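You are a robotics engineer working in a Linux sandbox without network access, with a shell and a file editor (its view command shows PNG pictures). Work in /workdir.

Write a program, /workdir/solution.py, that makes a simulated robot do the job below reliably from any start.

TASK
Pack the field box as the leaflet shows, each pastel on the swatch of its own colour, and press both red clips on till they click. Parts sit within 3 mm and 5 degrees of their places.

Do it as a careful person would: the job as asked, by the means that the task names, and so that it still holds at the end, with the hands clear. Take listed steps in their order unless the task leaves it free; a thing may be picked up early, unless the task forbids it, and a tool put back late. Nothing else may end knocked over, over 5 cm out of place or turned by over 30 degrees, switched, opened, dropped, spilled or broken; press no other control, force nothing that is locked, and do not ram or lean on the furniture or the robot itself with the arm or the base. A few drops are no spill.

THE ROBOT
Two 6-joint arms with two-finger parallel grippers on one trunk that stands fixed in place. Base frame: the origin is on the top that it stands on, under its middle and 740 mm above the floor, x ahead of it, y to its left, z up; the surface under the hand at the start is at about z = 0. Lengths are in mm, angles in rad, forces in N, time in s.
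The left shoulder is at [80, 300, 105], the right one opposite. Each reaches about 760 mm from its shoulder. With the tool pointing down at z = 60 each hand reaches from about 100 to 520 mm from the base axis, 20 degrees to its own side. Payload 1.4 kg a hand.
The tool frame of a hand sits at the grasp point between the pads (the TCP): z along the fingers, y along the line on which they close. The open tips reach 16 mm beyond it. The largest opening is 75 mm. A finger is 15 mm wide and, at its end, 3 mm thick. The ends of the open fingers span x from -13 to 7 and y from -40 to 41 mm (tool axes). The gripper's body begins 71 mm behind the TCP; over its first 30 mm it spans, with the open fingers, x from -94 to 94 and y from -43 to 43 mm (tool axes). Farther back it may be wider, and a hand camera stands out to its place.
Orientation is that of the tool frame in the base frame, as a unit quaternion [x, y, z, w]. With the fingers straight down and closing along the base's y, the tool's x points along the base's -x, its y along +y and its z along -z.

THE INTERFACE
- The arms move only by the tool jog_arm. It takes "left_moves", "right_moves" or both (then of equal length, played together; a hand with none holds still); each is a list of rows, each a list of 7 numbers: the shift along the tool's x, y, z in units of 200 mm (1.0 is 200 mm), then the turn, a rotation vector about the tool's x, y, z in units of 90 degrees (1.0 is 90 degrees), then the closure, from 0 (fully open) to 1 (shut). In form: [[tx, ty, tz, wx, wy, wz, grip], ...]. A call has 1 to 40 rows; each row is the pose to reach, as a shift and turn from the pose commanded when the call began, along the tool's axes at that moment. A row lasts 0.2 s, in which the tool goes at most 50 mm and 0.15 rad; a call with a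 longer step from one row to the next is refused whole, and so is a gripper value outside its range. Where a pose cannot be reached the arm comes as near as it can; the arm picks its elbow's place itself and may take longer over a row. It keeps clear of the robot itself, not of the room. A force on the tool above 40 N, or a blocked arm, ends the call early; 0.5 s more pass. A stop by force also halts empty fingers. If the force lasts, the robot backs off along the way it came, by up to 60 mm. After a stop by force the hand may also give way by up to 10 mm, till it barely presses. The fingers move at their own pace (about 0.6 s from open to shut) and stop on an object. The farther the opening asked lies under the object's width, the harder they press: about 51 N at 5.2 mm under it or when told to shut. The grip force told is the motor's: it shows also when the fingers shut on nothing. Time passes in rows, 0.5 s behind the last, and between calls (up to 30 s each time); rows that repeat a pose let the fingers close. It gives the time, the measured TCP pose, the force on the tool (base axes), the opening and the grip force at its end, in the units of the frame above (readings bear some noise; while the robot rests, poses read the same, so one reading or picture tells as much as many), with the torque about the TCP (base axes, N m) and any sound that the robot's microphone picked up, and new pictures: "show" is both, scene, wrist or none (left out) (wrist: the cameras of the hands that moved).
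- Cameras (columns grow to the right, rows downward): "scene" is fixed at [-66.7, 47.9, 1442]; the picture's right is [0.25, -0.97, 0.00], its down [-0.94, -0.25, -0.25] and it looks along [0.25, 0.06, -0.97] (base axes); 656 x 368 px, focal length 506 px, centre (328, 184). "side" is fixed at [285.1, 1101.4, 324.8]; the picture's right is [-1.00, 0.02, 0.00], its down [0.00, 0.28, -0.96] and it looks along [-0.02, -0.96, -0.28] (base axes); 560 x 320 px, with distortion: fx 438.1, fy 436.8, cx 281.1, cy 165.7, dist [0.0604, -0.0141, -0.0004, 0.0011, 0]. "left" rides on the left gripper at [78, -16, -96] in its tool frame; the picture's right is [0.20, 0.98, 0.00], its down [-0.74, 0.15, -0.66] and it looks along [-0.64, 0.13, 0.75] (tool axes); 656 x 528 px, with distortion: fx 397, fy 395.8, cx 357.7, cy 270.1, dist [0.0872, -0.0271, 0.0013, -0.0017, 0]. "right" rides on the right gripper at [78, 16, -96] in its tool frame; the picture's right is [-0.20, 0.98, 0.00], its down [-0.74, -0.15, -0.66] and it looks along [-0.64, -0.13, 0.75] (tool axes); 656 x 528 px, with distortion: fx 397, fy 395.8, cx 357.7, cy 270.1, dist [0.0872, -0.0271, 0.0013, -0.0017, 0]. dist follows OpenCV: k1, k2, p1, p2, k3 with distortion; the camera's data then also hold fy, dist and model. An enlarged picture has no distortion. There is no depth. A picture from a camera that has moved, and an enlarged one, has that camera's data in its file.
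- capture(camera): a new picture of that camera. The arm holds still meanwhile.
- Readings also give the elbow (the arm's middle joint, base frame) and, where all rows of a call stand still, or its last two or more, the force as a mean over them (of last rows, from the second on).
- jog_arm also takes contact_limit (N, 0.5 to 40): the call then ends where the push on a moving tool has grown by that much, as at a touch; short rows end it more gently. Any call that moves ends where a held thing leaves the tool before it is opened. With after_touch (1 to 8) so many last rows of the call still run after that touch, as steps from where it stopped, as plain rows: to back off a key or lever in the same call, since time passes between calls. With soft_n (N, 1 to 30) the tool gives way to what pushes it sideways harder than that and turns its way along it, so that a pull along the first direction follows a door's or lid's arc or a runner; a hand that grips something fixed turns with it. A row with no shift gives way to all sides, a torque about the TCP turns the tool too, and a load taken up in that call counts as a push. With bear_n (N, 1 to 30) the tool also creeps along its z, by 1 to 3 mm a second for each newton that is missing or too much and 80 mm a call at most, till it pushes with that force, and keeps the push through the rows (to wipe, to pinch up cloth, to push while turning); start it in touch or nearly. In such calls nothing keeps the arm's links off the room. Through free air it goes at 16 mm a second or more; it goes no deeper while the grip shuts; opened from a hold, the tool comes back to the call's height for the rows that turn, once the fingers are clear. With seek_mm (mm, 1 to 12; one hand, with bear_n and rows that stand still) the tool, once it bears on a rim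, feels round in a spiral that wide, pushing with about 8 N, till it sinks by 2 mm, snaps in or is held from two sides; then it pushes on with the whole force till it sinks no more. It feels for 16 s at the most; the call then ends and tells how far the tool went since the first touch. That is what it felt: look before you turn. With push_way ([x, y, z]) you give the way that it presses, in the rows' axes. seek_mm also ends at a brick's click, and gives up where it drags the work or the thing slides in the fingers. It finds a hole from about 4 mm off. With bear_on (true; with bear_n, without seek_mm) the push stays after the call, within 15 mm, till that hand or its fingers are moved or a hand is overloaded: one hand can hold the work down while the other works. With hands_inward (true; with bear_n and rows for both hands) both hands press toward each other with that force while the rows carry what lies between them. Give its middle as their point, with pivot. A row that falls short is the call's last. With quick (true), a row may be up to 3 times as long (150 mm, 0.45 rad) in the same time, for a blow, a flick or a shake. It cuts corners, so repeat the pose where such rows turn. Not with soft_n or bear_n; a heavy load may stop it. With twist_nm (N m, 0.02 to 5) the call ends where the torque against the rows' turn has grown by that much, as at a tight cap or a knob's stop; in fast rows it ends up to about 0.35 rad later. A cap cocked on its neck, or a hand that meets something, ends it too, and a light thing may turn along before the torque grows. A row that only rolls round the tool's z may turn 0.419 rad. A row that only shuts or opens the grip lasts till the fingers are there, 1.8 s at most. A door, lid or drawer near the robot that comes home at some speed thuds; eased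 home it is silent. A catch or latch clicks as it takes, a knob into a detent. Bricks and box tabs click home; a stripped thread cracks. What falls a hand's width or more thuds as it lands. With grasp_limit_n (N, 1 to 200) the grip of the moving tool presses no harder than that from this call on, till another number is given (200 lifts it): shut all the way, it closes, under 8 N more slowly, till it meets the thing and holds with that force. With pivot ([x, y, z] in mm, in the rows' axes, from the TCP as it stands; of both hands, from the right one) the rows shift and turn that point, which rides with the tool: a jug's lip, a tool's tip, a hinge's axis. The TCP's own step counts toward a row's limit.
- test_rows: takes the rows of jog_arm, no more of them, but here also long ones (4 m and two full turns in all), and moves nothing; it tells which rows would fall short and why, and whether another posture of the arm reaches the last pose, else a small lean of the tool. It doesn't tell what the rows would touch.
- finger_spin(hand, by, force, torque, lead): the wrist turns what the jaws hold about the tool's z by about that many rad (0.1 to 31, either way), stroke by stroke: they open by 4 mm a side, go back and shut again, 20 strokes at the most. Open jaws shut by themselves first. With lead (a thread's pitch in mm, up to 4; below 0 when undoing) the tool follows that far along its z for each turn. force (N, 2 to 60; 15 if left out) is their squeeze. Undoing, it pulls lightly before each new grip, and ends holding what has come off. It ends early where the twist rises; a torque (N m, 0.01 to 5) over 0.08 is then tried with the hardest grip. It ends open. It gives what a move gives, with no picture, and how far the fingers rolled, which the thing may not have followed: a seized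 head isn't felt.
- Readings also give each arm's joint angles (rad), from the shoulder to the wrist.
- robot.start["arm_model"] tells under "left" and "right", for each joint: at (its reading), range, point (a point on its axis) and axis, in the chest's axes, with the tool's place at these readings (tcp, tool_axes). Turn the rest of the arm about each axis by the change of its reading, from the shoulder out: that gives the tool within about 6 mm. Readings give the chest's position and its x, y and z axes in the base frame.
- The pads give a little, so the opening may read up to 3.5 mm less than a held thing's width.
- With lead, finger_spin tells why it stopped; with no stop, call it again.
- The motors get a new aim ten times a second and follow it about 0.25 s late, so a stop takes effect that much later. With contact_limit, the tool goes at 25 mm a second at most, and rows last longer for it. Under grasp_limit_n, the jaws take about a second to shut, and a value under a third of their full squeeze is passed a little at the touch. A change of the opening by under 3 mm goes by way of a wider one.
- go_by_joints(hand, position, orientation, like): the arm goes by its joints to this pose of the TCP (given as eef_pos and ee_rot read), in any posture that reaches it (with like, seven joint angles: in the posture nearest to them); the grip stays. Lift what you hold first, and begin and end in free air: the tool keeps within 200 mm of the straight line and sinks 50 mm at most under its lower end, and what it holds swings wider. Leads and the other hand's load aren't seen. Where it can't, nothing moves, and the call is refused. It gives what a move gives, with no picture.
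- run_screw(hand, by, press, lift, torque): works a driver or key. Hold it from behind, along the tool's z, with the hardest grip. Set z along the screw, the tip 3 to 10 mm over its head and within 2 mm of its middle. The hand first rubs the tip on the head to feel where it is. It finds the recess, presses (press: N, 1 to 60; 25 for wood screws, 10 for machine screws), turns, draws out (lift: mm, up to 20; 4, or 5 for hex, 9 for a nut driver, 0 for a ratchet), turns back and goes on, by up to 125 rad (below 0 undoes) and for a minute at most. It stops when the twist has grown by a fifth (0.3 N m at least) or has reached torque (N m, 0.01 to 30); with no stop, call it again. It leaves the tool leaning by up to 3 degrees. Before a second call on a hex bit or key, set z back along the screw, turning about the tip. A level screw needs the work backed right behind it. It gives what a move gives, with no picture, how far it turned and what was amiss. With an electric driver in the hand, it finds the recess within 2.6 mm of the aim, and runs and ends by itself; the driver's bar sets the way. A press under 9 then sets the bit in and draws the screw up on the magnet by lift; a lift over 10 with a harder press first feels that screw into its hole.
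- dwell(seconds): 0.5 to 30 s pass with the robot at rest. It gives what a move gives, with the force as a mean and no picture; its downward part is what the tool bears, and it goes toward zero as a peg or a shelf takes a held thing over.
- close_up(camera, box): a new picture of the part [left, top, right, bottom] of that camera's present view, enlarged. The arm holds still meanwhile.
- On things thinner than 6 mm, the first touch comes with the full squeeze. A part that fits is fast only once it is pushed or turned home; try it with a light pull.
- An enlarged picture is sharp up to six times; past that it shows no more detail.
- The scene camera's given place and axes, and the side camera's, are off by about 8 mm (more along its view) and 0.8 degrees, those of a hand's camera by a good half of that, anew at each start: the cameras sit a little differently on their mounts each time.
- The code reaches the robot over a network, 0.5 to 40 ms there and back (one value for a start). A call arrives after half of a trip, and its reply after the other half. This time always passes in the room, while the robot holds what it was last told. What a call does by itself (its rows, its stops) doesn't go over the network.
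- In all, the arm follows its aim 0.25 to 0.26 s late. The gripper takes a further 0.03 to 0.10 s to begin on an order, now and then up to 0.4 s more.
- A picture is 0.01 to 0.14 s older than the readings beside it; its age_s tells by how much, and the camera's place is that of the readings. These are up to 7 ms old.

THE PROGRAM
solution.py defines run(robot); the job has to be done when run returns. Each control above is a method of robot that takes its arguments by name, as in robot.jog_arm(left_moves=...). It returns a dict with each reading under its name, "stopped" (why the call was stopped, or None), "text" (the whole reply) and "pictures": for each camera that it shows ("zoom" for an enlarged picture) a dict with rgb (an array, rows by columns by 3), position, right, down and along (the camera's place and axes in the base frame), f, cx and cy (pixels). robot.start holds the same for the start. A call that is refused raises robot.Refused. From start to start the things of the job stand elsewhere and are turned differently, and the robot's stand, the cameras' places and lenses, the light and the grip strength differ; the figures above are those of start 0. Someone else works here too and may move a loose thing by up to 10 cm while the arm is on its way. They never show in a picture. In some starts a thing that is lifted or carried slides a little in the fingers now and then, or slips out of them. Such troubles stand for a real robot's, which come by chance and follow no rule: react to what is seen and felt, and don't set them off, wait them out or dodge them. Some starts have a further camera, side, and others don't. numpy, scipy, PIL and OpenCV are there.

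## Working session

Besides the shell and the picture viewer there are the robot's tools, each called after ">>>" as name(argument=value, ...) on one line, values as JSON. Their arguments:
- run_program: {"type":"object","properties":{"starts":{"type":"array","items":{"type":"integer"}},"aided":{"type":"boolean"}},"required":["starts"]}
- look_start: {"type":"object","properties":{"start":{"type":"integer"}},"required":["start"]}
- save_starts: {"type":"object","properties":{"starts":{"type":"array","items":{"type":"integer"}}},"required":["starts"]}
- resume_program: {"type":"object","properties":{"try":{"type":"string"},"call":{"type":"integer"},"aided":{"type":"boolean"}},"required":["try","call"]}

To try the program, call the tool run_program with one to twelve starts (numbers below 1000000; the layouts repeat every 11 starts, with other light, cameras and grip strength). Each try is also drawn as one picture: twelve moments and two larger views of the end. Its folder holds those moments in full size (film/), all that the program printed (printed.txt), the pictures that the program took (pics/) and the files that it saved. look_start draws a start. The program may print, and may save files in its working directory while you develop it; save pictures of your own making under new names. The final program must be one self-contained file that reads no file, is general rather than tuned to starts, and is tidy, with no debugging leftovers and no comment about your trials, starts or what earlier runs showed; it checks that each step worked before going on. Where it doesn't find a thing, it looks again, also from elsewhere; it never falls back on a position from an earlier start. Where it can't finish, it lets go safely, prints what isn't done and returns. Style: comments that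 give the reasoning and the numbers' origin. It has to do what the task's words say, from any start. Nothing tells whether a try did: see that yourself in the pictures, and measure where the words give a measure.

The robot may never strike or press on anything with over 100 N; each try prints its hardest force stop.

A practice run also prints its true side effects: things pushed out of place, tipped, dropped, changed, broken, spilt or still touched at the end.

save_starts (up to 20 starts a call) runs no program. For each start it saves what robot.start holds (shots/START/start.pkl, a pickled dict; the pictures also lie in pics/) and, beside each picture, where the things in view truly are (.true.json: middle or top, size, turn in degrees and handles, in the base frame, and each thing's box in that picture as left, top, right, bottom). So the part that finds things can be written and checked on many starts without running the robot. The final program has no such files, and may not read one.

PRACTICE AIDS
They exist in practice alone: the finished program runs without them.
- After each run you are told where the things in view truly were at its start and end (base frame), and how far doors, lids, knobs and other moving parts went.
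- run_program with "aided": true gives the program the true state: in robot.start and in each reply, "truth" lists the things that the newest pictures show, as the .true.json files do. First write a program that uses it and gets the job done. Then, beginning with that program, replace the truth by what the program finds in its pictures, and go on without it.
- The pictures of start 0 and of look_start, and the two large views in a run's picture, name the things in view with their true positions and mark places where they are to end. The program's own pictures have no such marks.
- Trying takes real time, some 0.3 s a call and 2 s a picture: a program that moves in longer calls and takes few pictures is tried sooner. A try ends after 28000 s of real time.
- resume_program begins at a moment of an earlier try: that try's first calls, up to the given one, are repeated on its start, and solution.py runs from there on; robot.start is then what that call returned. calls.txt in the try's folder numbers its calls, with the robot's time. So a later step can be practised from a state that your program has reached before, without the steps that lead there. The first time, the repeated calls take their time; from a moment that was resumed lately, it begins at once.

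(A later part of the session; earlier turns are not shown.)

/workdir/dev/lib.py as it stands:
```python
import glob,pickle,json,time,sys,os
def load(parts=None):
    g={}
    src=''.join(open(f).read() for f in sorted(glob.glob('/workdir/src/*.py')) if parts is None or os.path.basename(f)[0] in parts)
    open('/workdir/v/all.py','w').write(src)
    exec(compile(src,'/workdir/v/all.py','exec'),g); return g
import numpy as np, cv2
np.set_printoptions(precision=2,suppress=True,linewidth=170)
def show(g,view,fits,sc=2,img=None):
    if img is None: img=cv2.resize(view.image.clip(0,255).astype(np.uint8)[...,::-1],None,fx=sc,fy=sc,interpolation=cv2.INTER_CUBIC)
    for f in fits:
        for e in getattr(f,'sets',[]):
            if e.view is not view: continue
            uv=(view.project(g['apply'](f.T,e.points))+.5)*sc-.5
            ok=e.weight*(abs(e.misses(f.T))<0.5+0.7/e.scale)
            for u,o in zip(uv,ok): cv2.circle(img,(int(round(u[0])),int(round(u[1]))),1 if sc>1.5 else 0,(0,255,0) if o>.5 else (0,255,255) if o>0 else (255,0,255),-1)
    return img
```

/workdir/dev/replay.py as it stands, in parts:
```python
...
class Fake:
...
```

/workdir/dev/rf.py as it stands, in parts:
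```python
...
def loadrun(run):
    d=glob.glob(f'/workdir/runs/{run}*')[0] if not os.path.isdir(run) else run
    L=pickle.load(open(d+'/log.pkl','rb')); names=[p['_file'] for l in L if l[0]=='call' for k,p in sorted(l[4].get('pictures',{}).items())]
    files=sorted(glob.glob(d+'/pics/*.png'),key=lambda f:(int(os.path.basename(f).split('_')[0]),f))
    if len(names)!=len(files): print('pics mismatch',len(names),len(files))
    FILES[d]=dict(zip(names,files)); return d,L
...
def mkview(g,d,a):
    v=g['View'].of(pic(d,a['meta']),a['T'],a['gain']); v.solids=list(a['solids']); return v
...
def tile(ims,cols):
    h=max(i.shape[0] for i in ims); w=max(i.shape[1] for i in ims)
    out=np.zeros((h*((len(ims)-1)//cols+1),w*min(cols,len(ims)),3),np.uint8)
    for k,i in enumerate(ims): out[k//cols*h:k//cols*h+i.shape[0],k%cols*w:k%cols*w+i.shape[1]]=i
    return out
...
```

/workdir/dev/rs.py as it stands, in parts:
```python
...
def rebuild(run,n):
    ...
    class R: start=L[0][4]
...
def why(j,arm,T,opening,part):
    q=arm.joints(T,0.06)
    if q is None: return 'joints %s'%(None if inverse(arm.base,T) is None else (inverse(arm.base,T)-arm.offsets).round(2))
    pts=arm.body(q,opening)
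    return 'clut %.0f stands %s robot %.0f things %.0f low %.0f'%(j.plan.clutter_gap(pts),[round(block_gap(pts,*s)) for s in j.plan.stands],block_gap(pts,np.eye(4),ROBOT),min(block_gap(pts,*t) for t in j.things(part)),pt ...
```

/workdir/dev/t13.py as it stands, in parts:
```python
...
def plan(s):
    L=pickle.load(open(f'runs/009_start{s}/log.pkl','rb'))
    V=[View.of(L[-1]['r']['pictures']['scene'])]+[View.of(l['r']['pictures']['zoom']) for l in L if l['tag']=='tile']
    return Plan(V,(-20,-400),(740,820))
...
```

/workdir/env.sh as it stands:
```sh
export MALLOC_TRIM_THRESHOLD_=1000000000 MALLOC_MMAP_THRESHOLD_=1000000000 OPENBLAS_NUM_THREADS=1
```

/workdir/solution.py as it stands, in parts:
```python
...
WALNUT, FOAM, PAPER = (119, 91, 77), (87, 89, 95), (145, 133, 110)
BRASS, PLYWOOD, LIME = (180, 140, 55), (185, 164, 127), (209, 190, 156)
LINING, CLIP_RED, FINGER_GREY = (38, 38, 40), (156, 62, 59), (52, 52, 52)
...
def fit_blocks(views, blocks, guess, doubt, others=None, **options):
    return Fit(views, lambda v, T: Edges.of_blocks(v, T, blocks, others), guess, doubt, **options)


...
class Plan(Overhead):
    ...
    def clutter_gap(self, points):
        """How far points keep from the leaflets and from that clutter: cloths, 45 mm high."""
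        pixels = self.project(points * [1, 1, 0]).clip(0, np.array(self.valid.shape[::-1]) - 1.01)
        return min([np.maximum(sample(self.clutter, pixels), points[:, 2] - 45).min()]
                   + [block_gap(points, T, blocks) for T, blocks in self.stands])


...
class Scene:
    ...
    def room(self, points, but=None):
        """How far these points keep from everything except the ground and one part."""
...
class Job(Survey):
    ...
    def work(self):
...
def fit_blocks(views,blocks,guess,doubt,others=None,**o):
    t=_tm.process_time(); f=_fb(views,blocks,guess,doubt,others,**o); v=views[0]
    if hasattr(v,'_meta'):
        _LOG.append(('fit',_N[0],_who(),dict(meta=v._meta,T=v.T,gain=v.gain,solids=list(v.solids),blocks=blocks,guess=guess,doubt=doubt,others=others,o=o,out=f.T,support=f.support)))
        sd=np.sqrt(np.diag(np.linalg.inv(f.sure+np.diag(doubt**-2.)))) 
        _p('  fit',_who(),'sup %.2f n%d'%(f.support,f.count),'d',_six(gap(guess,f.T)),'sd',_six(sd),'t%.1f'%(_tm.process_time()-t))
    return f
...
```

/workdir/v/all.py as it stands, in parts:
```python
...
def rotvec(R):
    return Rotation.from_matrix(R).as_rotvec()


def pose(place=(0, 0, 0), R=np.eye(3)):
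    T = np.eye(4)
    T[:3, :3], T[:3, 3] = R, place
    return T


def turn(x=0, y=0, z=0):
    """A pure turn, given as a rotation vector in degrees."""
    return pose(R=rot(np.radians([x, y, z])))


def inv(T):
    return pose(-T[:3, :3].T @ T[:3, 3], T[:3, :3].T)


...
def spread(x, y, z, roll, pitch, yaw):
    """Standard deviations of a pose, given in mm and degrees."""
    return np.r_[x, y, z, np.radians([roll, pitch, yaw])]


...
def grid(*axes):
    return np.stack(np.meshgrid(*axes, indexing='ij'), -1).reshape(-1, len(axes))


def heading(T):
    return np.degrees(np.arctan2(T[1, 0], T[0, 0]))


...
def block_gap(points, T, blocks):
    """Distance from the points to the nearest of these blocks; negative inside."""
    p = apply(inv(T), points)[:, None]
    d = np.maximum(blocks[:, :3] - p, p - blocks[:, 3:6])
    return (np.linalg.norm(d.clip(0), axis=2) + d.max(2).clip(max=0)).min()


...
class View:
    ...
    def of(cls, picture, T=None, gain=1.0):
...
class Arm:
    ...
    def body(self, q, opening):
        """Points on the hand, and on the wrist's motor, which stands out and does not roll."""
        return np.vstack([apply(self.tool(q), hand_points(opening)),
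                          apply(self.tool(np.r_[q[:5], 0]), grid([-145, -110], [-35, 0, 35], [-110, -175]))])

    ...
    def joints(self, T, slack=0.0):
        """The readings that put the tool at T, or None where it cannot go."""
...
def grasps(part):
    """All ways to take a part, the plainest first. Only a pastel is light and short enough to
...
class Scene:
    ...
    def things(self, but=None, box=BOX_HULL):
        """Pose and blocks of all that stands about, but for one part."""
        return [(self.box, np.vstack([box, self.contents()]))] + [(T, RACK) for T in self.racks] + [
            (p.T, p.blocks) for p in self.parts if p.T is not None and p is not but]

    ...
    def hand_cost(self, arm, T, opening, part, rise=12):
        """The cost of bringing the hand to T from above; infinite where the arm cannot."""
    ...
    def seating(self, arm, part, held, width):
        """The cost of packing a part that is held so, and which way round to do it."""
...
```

```bash
cd /workdir; cat src/*.py > /tmp/cur.py; diff <(head -1709 runs/016_start1/solution.py) /tmp/cur.py | head -30; grep -n "survey box" runs/016_start1/trace.txt | head -5; cd dev; . ../env.sh; cat > t49.py <<'E'
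from rf import *
g=load('abcde'); globals().update({k:v for k,v in g.items() if k[0]!='_'})
ims=[]
for run,ns in (('016_start2',(716,717,720,812,815,837)),):
    d,L=loadrun(run); prev=None
    for l in L:
        if l[0]=='fit' and l[1] in ns and l[2].startswith('see_box'):
            a=l[3]; v=mkview(g,d,a); o=a['others']
            cov=o[(o[:,6:9]==PLYWOOD).all(1)|(o[:,6:9]==LINING).all(1)|((o[:,6:9]==WALNUT).all(1))]
            rest=np.array([b for b in o if not any((b==c).all() for c in cov)])
            dd=a['doubt'].copy(); dd[:2]=4
            f=fit_blocks([v],np.vstack([a['blocks'],cov]),a['guess'],dd,rest)
            ims.append(show(g,v,[f],1.5)[:560,60:960])
cv2.imwrite('/workdir/v/r.png',tile(ims,2))
E
python3 t49.py
```

```text
3:[11] survey box [297.8 186.3  20.6] -90.3 missing ['divider 1', 'divider 2', 'pink pastel', 'red pastel', 'orange pastel', 'yellow pastel', 'purple pastel', 'blue pastel', 'teal pastel', 'green pastel', 'black pastel', 'brown pastel', 'grey pastel', 'white pastel', 'cover 1', 'cover 2', 'cover 3', 'clip 1', 'clip 2']
45:[37] survey box [303.6 194.3   7.9] -91.2 missing []
162:[96] survey box [303.6 194.1   7.7] -91.2 missing []
189:[124] survey box [303.8 194.    7.3] -91.3 missing []
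277:[184] survey box [304.1 193.8   6.3] -91.3 missing []
```

View /workdir/runs/016_start1/plan_124.jpg

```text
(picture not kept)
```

View /workdir/v/r.png

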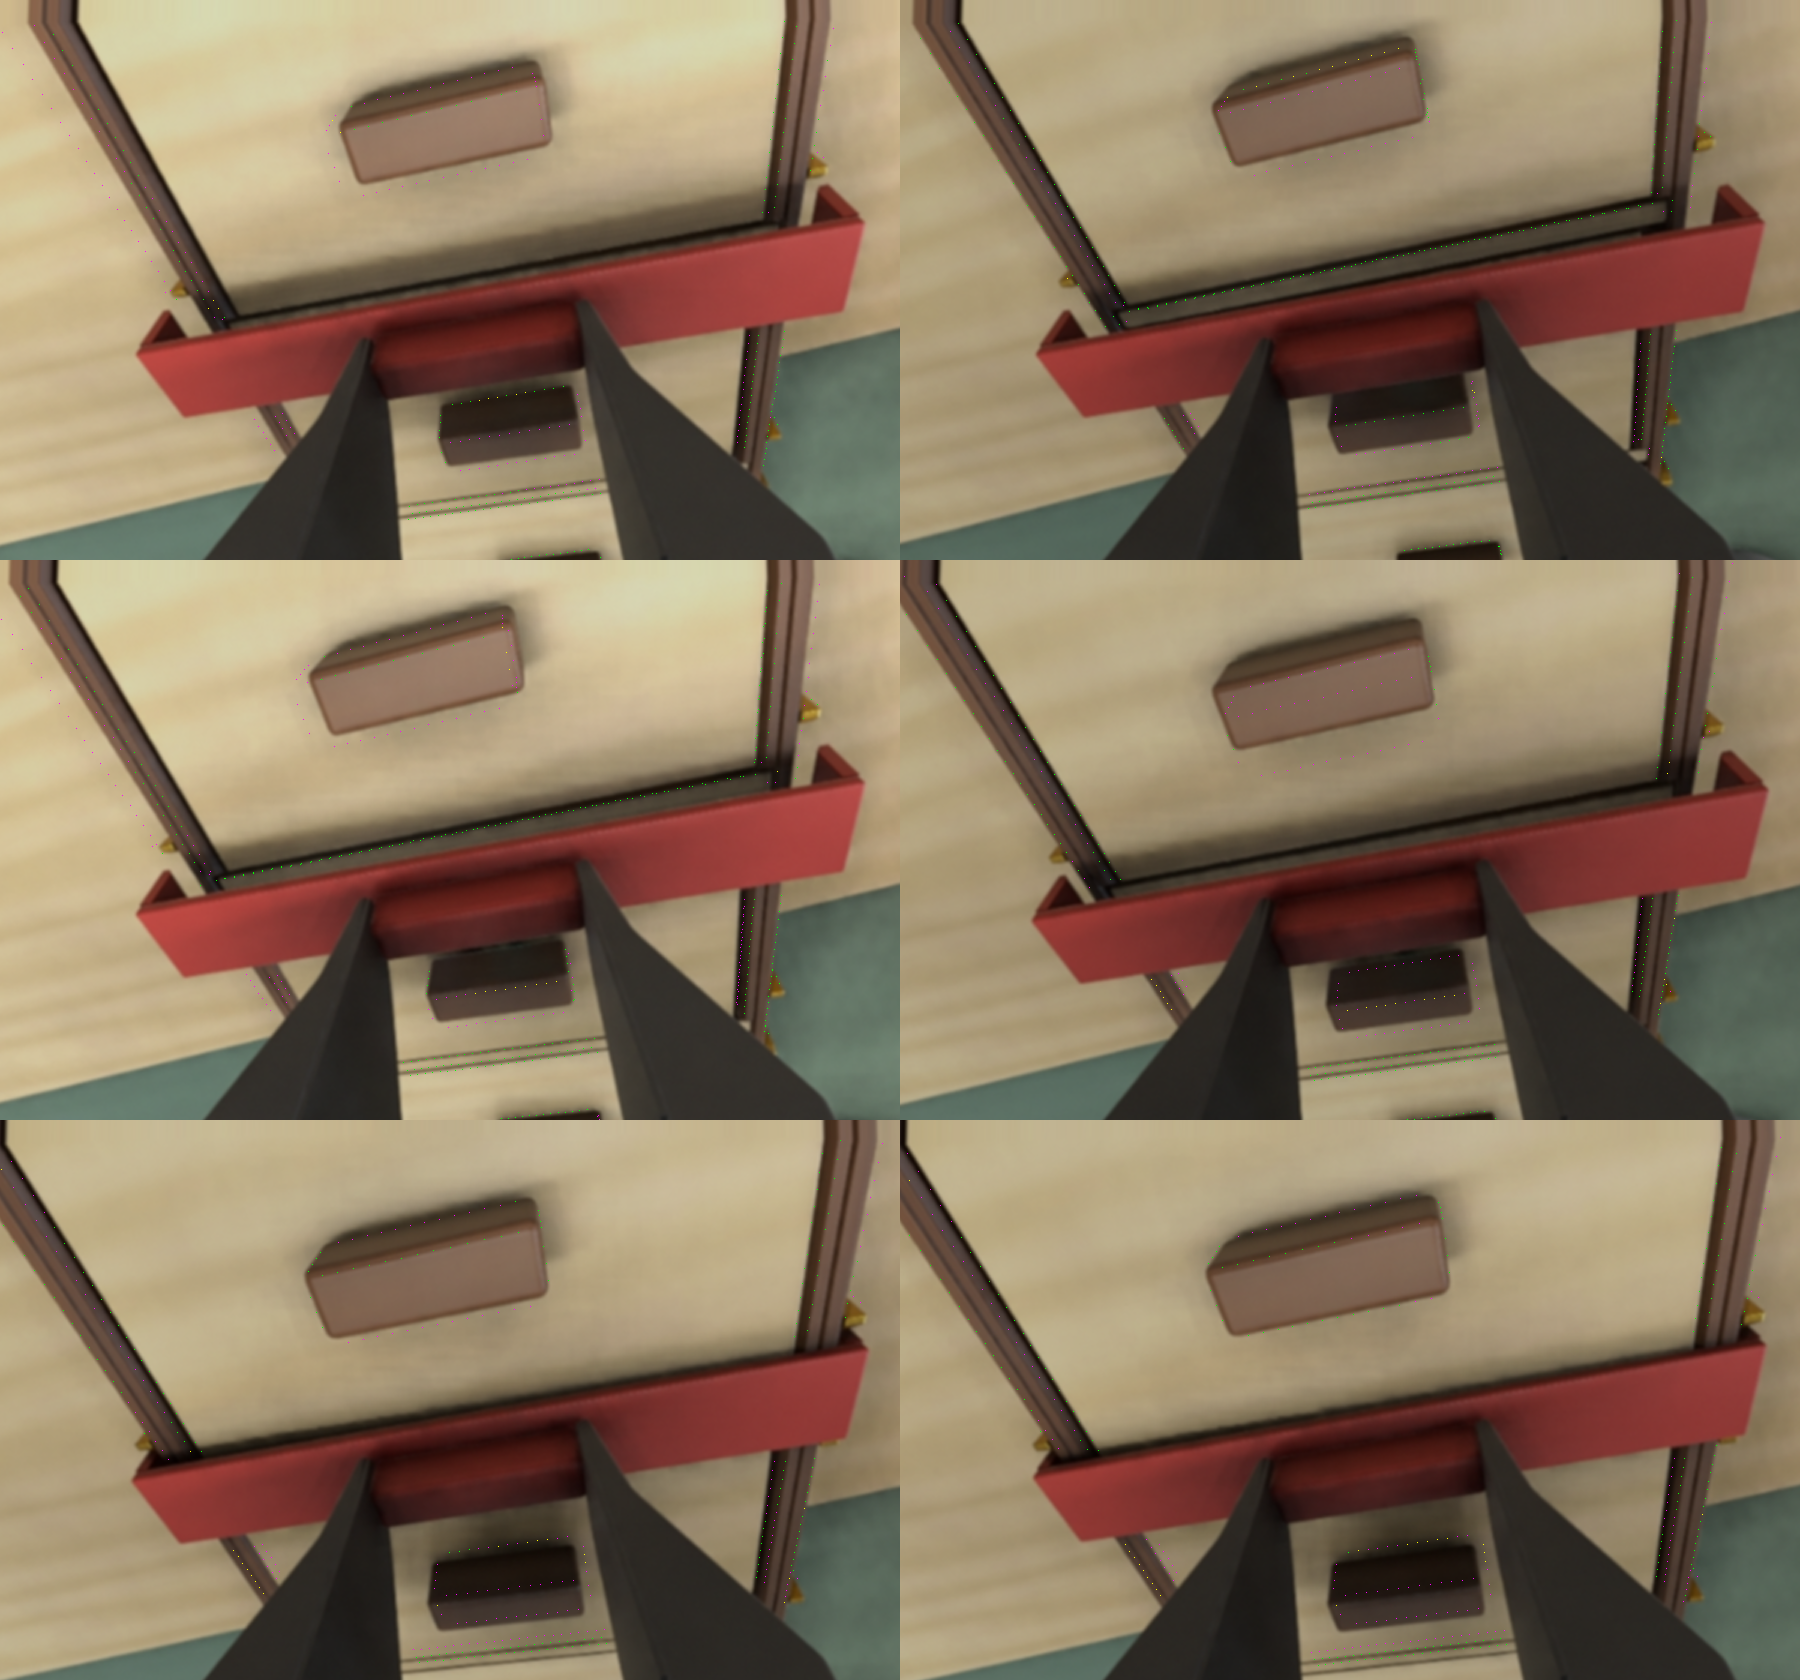

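```bash
cd /workdir/dev; . ../env.sh; cat > t48.py <<'E'
from rs import *
j,by=rebuild('016_start1',136); p=by['yellow pastel']; print([x.name for x in j.parts if x.packed],p.seat[:3,3])
gr=j.grasps['pastel'][0]; arm=j.arms[0]
print(gr.held.round(3), j.seating(arm,p,gr.held,gr.width)[0])
p.T=None
print(j.seating(arm,p,gr.held,gr.width)[0])
for s in (p.seat,p.seat@turn(z=180)):
    T=j.box@s@inv(gr.held); pts=arm.body(arm.joints(T),23)
    print([round(block_gap(pts,*t)) for t in j.things(p)])
E
python3 t48.py; cat > t49.py <<'E'
from rf import *
g=load('abcde'); globals().update({k:v for k,v in g.items() if k[0]!='_'})
for run,ns in (('016_start2',(715,716,717,720,725,810,812,815,837,906,915)),):
    d,L=loadrun(run); prev=None
    for l in L:
        if l[0]=='fit' and l[1] in ns and l[2].startswith('see_box'):
            a=l[3]; v=mkview(g,d,a); o=a['others']
            cov=o[(o[:,6:9]==PLYWOOD).all(1)|(o[:,6:9]==LINING).all(1)|((o[:,6:9]==WALNUT).all(1))]
            rest=np.array([b for b in o if not any((b==c).all() for c in cov)])
            dd=spread(4,4,4,1.5,1.5,1.5); R=[]
            for dz,rx in grid([-4,0,4],[-2,0,2]):
                f=fit_blocks([v],np.vstack([a['blocks'],cov]),a['guess']@pose((0,0,dz))@turn(x=rx),dd,rest); R.append(f)
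            R.sort(key=lambda f:-f.support)
            print(l[1],'guess',np.degrees(rotvec(turn(z=-172.3)[:3,:3]@a['guess'][:3,:3])).round(1),*['%.2f %s %s |'%(f.support,f.T[:3,3].round(1),np.degrees(rotvec(turn(z=-172.3)[:3,:3]@f.T[:3,:3])).round(1)) for f in (R[0],R[3],R[6])])
E
python3 t49.py
```

```text
['divider 1', 'divider 2', 'pink pastel', 'red pastel', 'orange pastel'] [-92.   49.5  12.3]
[[-1.  0. -0. -1.]
 [ 0.  1.  0.  0.]
 [ 0.  0. -1. 24.]
 [ 0.  0.  0.  1.]] 1.1207665707503265e-15
1.1207665707503265e-15
[8, 62, 82, 153, 261, 185, 129, 346, 297, 268, 193, 77, 99, 129, 358, 190]
[8, 62, 107, 172, 273, 191, 147, 354, 316, 275, 202, 66, 82, 107, 362, 183]
715 guess [-0.6  1.5  0.2] 0.78 [232.6  95.3   1.3] [-0.6 -0.1 -0.1] | 0.70 [234.6  94.1   3.7] [-2.6  1.1 -1.2] | 0.70 [236.1  96.4   5.2] [-0.1  1.6  0. ] |
716 guess [-0.6  1.5 -0.1] 0.65 [229.6  94.6   0.1] [-0.3  0.8 -0.1] | 0.58 [237.4  95.6   5.4] [-1.9  1.2  0.3] | 0.57 [235.4  95.    4.2] [-0.3  1.2  0.6] |
717 guess [-0.6  1.5 -1.2] 0.72 [232.4  95.    1.2] [-0.8  0.1 -0.1] | 0.62 [235.6  95.6   4.6] [-0.   1.3  0.3] | 0.61 [229.5  96.1  -0.3] [-1.2  0.9 -0.5] |
720 guess [-0.6  1.5 -1.4] 0.64 [235.4  95.4   3.8] [-0.1  1.3  0.3] | 0.62 [229.2  95.   -1.2] [-0.6  0.7 -0.2] | 0.56 [236.2  95.6   3.8] [-1.5  1.2  0.4] |
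725 guess [-0.6  1.5  0.1] 0.59 [237.   95.9   5.1] [-2.2  0.7  0.2] | 0.54 [235.   94.   -0.1] [-0.3  0.9  0.1] | 0.52 [236.2  91.8   5.2] [-0.5  0.6 -0.8] |
810 guess [-0.5  1.2  0.5] 0.75 [232.1  95.    2.1] [-0.7 -0.7 -0.1] | 0.69 [231.3  95.    1.5] [-0.9 -0.4 -0.1] | 0.61 [235.4  95.9   4.7] [-1.3  0.5  0.3] |
812 guess [-0.5  1.2 -0. ] 0.66 [231.2  94.6   1.4] [-0.7 -0.  -0.1] | 0.62 [228.6  94.6   0.1] [-0.2  0.9  0. ] | 0.62 [228.7  94.6   0.2] [-0.3  0.9 -0. ] |
815 guess [-0.5  1.2  0. ] 0.65 [232.9  94.3   1.4] [-1.1 -0.4 -0.3] | 0.48 [235.3  93.3  -0.9] [ 0.   1.4 -0.1] | 0.43 [233.2  93.1  -0.8] [1.9 1.8 0.3] |
837 guess [-0.5  1.2 -0. ] 0.70 [232.8  94.7   1.3] [-0.9 -0.4 -0.2] | 0.62 [237.3  95.8   4.7] [-2.3  0.8  0.1] | 0.55 [229.7  96.1  -1.1] [-0.4 -0.8  0.7] |
906 guess [-0.4  1.3  0.2] 0.76 [233.   96.2   1.9] [-0.1 -0.4 -0.1] | 0.74 [233.2  96.1   1.6] [-0.3 -0.4 -0.1] | 0.66 [238.   93.5  -3.8] [-0.2  1.3  0.6] |
915 guess [-0.4  1.3  0.8] 0.77 [233.6  96.2   1.7] [-0.2 -0.   0.1] | 0.45 [233.4  93.9  -3.3] [-0.4  2.3  1.4] | 0.44 [223.7  98.    3. ] [-0.2  1.4  0.7] |
```

```bash
cd /workdir/dev; cat replay.py; cat lib.py | head -30; python3 - <<'E'
import pickle
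T=pickle.load(open('/workdir/runs/018_start8/tests.pkl','rb'))
print(type(T),len(T)); 
seen=set()
for t in (T if isinstance(T,list) else T.values()):
    s=str(t[-1]) if isinstance(t,(tuple,list)) else str(t)
    k=len(s)//40
    if k not in seen and len(seen)<4: seen.add(k); print(s[:700]); print()
E
```

```text
"""replay a run's own solution.py on its logged replies up to a call; print the Job state as a literal"""
from rf import *
class Stop(BaseException): pass
class Fake:
    class Refused(Exception): pass
    def __init__(s,d,L,until,strict=True):
        s.d=d; s.C=[l for l in L if l[0]=='call']; s.k=0; s.until=until; s.start=s.rep(0); s.strict=strict
    def rep(s,k):
        r=dict(s.C[k][4]); r['pictures']={c:pic(s.d,p) for c,p in r.get('pictures',{}).items()}; return r
    def __getattr__(s,name):
        def call(**kw):
            if s.k>=s.until: raise Stop
            s.k+=1; assert s.C[s.k][2]==name,(s.k,name,s.C[s.k][2]); return s.rep(s.k)
        return call
def state(j):
    r=lambda a:np.round(a,6).tolist()
    return dict(fix=r(j.fix),box=r(j.box),parts=[(p.name,r(p.seat),p.packed) for p in j.parts],arms=[(r(a.offsets),r(a.mount),r(a.gain),r(a.aim),a.closure) for a in j.arms])
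def replay(run,until):
    d,L=loadrun(run); src=open(d+'/solution.py').read().split('# ================= DEV HOOK')[0]; g={}; exec(src,g)
    j=g['Job'](Fake(d,L,until)); g['LIMIT']=19
    try: j.work()
    except Stop: pass
    return g,j
if __name__=='__main__':
    g,j=replay(sys.argv[1],int(sys.argv[2])); open('/workdir/v/state.py','w').write('_STATE='+repr(state(j))+'\n'); print([p.name for p in j.parts if not p.packed])
import glob,pickle,json,time,sys,os
def load(parts=None):
    g={}
    src=''.join(open(f).read() for f in sorted(glob.glob('/workdir/src/*.py')) if parts is None or os.path.basename(f)[0] in parts)
    open('/workdir/v/all.py','w').write(src)
    exec(compile(src,'/workdir/v/all.py','exec'),g); return g
import numpy as np, cv2
np.set_printoptions(precision=2,suppress=True,linewidth=170)
def show(g,view,fits,sc=2,img=None):
    if img is None: img=cv2.resize(view.image.clip(0,255).astype(np.uint8)[...,::-1],None,fx=sc,fy=sc,interpolation=cv2.INTER_CUBIC)
    for f in fits:
        for e in getattr(f,'sets',[]):
            if e.view is not view: continue
            uv=(view.project(g['apply'](f.T,e.points))+.5)*sc-.5
            ok=e.weight*(abs(e.misses(f.T))<0.5+0.7/e.scale)
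            for u,o in zip(uv,ok): cv2.circle(img,(int(round(u[0])),int(round(u[1]))),1 if sc>1.5 else 0,(0,255,0) if o>.5 else (0,255,255) if o>0 else (255,0,255),-1)
    return img
<class 'list'> 1400
left hand would fall short: row 6, 7 (row 6: the arm would meet the robot's body; short by 17.0 mm and 0.0 rad; no clear posture reaches the last pose from here)

every row is in reach

left hand would fall short: row 6, 7 (row 6: the arm would meet the robot's body; short by 16.0 mm and 0.0 rad; no clear posture reaches the last pose from here; it does with the tool turned by [-0.175, 0.489, 0.0] rad about the base axes)

left hand would fall short: row 6, 7 (row 6: the arm would meet the robot's body; short by 15.0 mm and 0.017 rad; no clear posture reaches the last pose from here; it does with the tool turned by [0.122, 0.209, 0.087] rad about the base axes)
```

```bash
cd /workdir/dev; . ../env.sh; cat > t50.py <<'E'
from replay import *
import traceback
d,L=loadrun('016_start1'); src=open(d+'/solution.py').read().split('# ================= DEV HOOK')[0]; g={}; exec(src,g)
def fs(s,arm,part,held,width,arms):
    globals().update({k:v for k,v in g.items() if k[0]!='_'})
    print('free_spot',part.name,s.robot.k,s.seating(arm,part,held,width)[0])
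    for se in (part.seat,part.seat@turn(z=180)):
        T=s.box@se@inv(held); q=arm.joints(T,.06); print(q, s.box.round(2), part.seat[:3,3])
        if q is not None:
            pts=arm.body(q,23); print(s.room(pts,part),s.plan.clutter_gap(pts),[round(block_gap(pts,*t)) for t in s.things(part)])
    raise Stop
g['Scene'].free_spot=fs
j=g['Job'](Fake(d,L,141))
try: j.work()
except Stop: pass
E
time python3 t50.py; python3 - <<'E'
import pickle
for r in ('016_start5','016_start8'):
    L=pickle.load(open(f'/workdir/runs/{r}/log.pkl','rb')); n=0
    for l in L:
        if l[0]=='call' and ('out of reach' in l[4].get('text','') or l[4].get('stopped')) and n<3: n+=1; print(l[1],[k for k in l[4] if not k.startswith(('left_','right_','chest'))],l[4]['text'][:330].replace('\n',' | '),'\n')
E
```

```text
trying anew: the fingers missed the orange pastel
free_spot orange pastel 101 inf
None [[ -0.02   1.     0.01 303.61]
 [ -1.    -0.02   0.   194.08]
 [  0.    -0.01   1.     7.68]
 [  0.     0.     0.     1.  ]] [-92.   16.5  12.3]
None [[ -0.02   1.     0.01 303.61]
 [ -1.    -0.02   0.   194.08]
 [  0.    -0.01   1.     7.68]
 [  0.     0.     0.     1.  ]] [-92.   16.5  12.3]
128 ['stopped', 'text', 'time_s', 'left hand out of reach, approached as far as the arm can', "left joints allow a turn about the tool's z of", 'pictures'] time_s: 431.5 | left_eef_pos: [41.8, 140.2, 41.4] | left_ee_rot: [0.671, 0.719, -0.122, -0.132] | left_contact_force: [-0.5, -0.7, 1.2] | left_moment: [0.07, 0.0, 0.03] | left_grip_width: 37.2 | left_gripper_force: 0.1 | left_joint angles: [1.36, -0.147, 0.0, 2.349, 1.019, 1.218, -0.155] | left_elbow: [57.0, 320.2, 363.0] | left hand out of reach 

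129 ['stopped', 'text', 'time_s', 'left hand out of reach, approached as far as the arm can', "left joints allow a turn about the tool's z of", 'pictures'] time_s: 432.7 | left_eef_pos: [41.1, 140.7, 41.2] | left_ee_rot: [0.671, 0.719, -0.121, -0.135] | left_contact_force: [-0.3, -0.4, -1.1] | left_moment: [-0.04, -0.02, -0.02] | left_grip_width: 18.8 | left_gripper_force: 0.1 | left_joint angles: [1.361, -0.141, 0.0, 2.349, 1.021, 1.216, -0.154] | left_elbow: [55.6, 315.7, 364.5] | left hand out of 

241 ['stopped', 'text', 'time_s', 'left hand out of reach, approached as far as the arm can', "left joints allow a turn about the tool's z of", 'pictures'] time_s: 797.0 | left_eef_pos: [135.1, 230.8, 97.4] | left_ee_rot: [0.339, 0.941, -0.005, -0.014] | left_contact_force: [0.4, 0.9, 0.0] | left_moment: [0.0, 0.01, 0.0] | left_grip_width: 31.1 | left_gripper_force: 0.0 | left_joint angles: [0.707, -0.476, 0.0, 2.3, 1.34, 1.552, 0.014] | left_elbow: [-17.3, 367.1, 342.5] | left hand out of reach, ap 

104 ['stopped', 'text', 'time_s', "left joints allow a turn about the tool's z of", 'stopped in row 11 (left hand)', 'pictures'] time_s: 333.4 | left_eef_pos: [348.9, 79.9, 112.9] | left_ee_rot: [0.364, 0.921, -0.032, 0.136] | left_contact_force: [-1.0, 1.3, -1.6] | left_moment: [0.02, 0.01, 0.02] | left_grip_width: 0.0 | left_gripper_force: 12.2 | left_joint angles: [0.668, 0.255, 0.0, 1.576, 1.031, 1.587, -0.087] | left_elbow: [128.6, 245.9, 363.2] | right_eef_pos: [239. 

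326 ['stopped', 'text', 'time_s', 'right hand out of reach, approached as far as the arm can', "right joints allow a turn about the tool's z of", 'pictures'] time_s: 986.1 | left_eef_pos: [-147.4, 532.1, 172.2] | left_ee_rot: [0.912, -0.407, -0.043, -0.019] | left_contact_force: [-0.1, 0.9, -1.0] | left_moment: [0.02, 0.0, 0.01] | left_grip_width: 63.4 | left_gripper_force: 0.0 | left_joint angles: [-2.3, 0.253, 0.0, 1.339, 1.456, 1.573, 0.003] | left_elbow: [4.0, 363.3, 364.4] | right_eef_pos: [62.7, 

327 ['stopped', 'text', 'time_s', 'right hand out of reach, approached as far as the arm can', "right joints allow a turn about the tool's z of", 'pictures'] time_s: 987.1 | left_eef_pos: [-147.4, 532.1, 172.2] | left_ee_rot: [0.912, -0.407, -0.043, -0.019] | left_contact_force: [-0.1, -0.1, -0.3] | left_moment: [0.01, 0.02, 0.02] | left_grip_width: 63.4 | left_gripper_force: 0.0 | left_joint angles: [-2.3, 0.253, 0.0, 1.339, 1.456, 1.573, 0.003] | left_elbow: [4.0, 363.3, 364.4] | right_eef_pos: [62. 

real	1m12.085s
user	1m10.354s
sys	0m1.735s
```

```bash
cd /workdir/dev; . ../env.sh; python3 - <<'E'
s=open('t50.py').read()
s=s.replace("def fs(s,arm,part,held,width,arms):\n","of=g['Scene'].free_spot\ndef fs(s,arm,part,held,width,arms):\n    if 'yellow' not in part.name: return of(s,arm,part,held,width,arms)\n")
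s=s.replace("print(s.room","print(s.hand_cost(arm,T,23,part,15.5),s.room")
open('t50.py','w').write(s)
E
time python3 t50.py
```

```text
trying anew: the fingers missed the orange pastel
trying anew: the fingers missed the orange pastel
free_spot yellow pastel 140 inf
[-0.16  0.17  1.98  1.04 -0.01 -1.37] [[ -0.02   1.     0.01 303.78]
 [ -1.    -0.02   0.01 194.03]
 [  0.01  -0.01   1.     7.28]
 [  0.     0.     0.     1.  ]] [-92.   49.5  12.3]
inf -23.957940808330818 -23.957940808330818 [8, 62, 82, 153, 261, 185, 129, 346, 297, 268, 193, 77, 99, 129, 358, 190]
[ 0.12  0.16  1.99  1.04 -0.01  1.48] [[ -0.02   1.     0.01 303.78]
 [ -1.    -0.02   0.01 194.03]
 [  0.01  -0.01   1.     7.28]
 [  0.     0.     0.     1.  ]] [-92.   49.5  12.3]
inf -22.795936651912598 -22.795936651912598 [8, 62, 107, 172, 273, 191, 147, 354, 316, 275, 202, 66, 82, 107, 362, 183]
real	1m46.360s
user	1m43.783s
sys	0m1.755s
```

```bash
cd /workdir/dev; . ../env.sh; ls ../runs/016_start5/*.jpg | tr '\n' ' '; cat > t51.py <<'E'
from rs import *
j,by=rebuild('016_start5',328)
for n in ('green','brown','purple','grey'):
    p=by[n+' pastel']
    if p.T is None: continue
    print(n,p.T[:3,3],heading(p.T)); R=[]
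    for gr in j.grasps['pastel']:
        for arm in j.arms:
            c=gr.cost+j.hand_cost(arm,p.T@gr.reach,gr.opening,p)
            if c<200: R.append((c,arm,gr))
    R.sort(key=lambda r:r[0]); print(len(R))
    for c,arm,gr in R[:3]: print('  %.1f'%c,arm.name,gr.side,gr.pitch,'%.1f'%gr.cost,why(j,arm,p.T@gr.reach,gr.opening,p))
E
python3 t51.py; cd ..; python3 -c "
import cv2,glob
a=cv2.imread(sorted(glob.glob('runs/016_start5/plan_0*.jpg'))[1]); print(a.shape); cv2.imwrite('v/r.png',cv2.resize(a[:,200:],None,fx=1.3,fy=1.3))"
```

```text
../runs/016_start5/plan_011.jpg ../runs/016_start5/plan_036.jpg ../runs/016_start5/plan_073.jpg ../runs/016_start5/plan_124.jpg ../runs/016_start5/plan_145.jpg ../runs/016_start5/plan_163.jpg ../runs/016_start5/plan_185.jpg ../runs/016_start5/plan_190.jpg ../runs/016_start5/plan_221.jpg ../runs/016_start5/plan_253.jpg ../runs/016_start5/plan_282.jpg ../runs/016_start5/plan_299.jpg ../runs/016_start5/plan_307.jpg ../runs/016_start5/plan_315.jpg ../runs/016_start5/plan_334.jpg ../runs/016_start5/plan_352.jpg ../runs/016_start5/plan_360.jpg ../runs/016_start5/plan_368.jpg ../runs/016_start5/plan_373.jpg ../runs/016_start5/plan_402.jpg ../runs/016_start5/plan_442.jpg ../runs/016_start5/plan_461.jpg ../runs/016_start5/plan_478.jpg ../runs/016_start5/plan_493.jpg ../runs/016_start5/plan_513.jpg ../runs/016_start5/plan_534.jpg ../runs/016_start5/plan_564.jpg ../runs/016_start5/plan_582.jpg ../runs/016_start5/plan_601.jpg ../runs/016_start5/plan_606.jpg ../runs/016_start5/plan_624.jpg ../runs/016_start5/plan_632.jpg ../runs/016_start5/plan_640.jpg ../runs/016_start5/plan_658.jpg ../runs/016_start5/plan_676.jpg green [607.4  -47.16   0.14] -170.1166086935109
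58
  11.7 right 180 -30 11.7 clut 15 stands [67, 53, 15, 47, 530, 58] robot 377 things 24 low 3
  13.0 right 180 -38 13.0 clut 16 stands [67, 66, 16, 60, 533, 71] robot 384 things 9 low 3
  13.5 right 180 -38 11.5 clut 4 stands [85, 70, 4, 65, 510, 75] robot 385 things 13 low 6
brown [472.18 153.56   8.01] -83.67291746684052
128
  8.9 left 90 -10 5.7 clut 42 stands [271, 126, 42, 120, 306, 131] robot 258 things 2 low 14
  10.1 left 90 -10 7.2 clut 43 stands [271, 126, 43, 120, 309, 131] robot 258 things 3 low 14
  11.8 left 90 -20 7.8 clut 60 stands [276, 152, 60, 146, 313, 157] robot 244 things 2 low 14
grey [492.07  77.94   7.63] -103.52610234387532
466
  0.1 left 180 0 0.0 clut 24 stands [191, 116, 24, 111, 359, 121] robot 366 things 13 low 16
  0.7 left 180 10 0.7 clut 13 stands [208, 109, 13, 103, 344, 114] robot 366 things 13 low 16
  1.4 left 0 -10 0.7 clut 36 stands [176, 132, 36, 126, 344, 137] robot 368 things 13 low 15
(608, 1024, 3)
```

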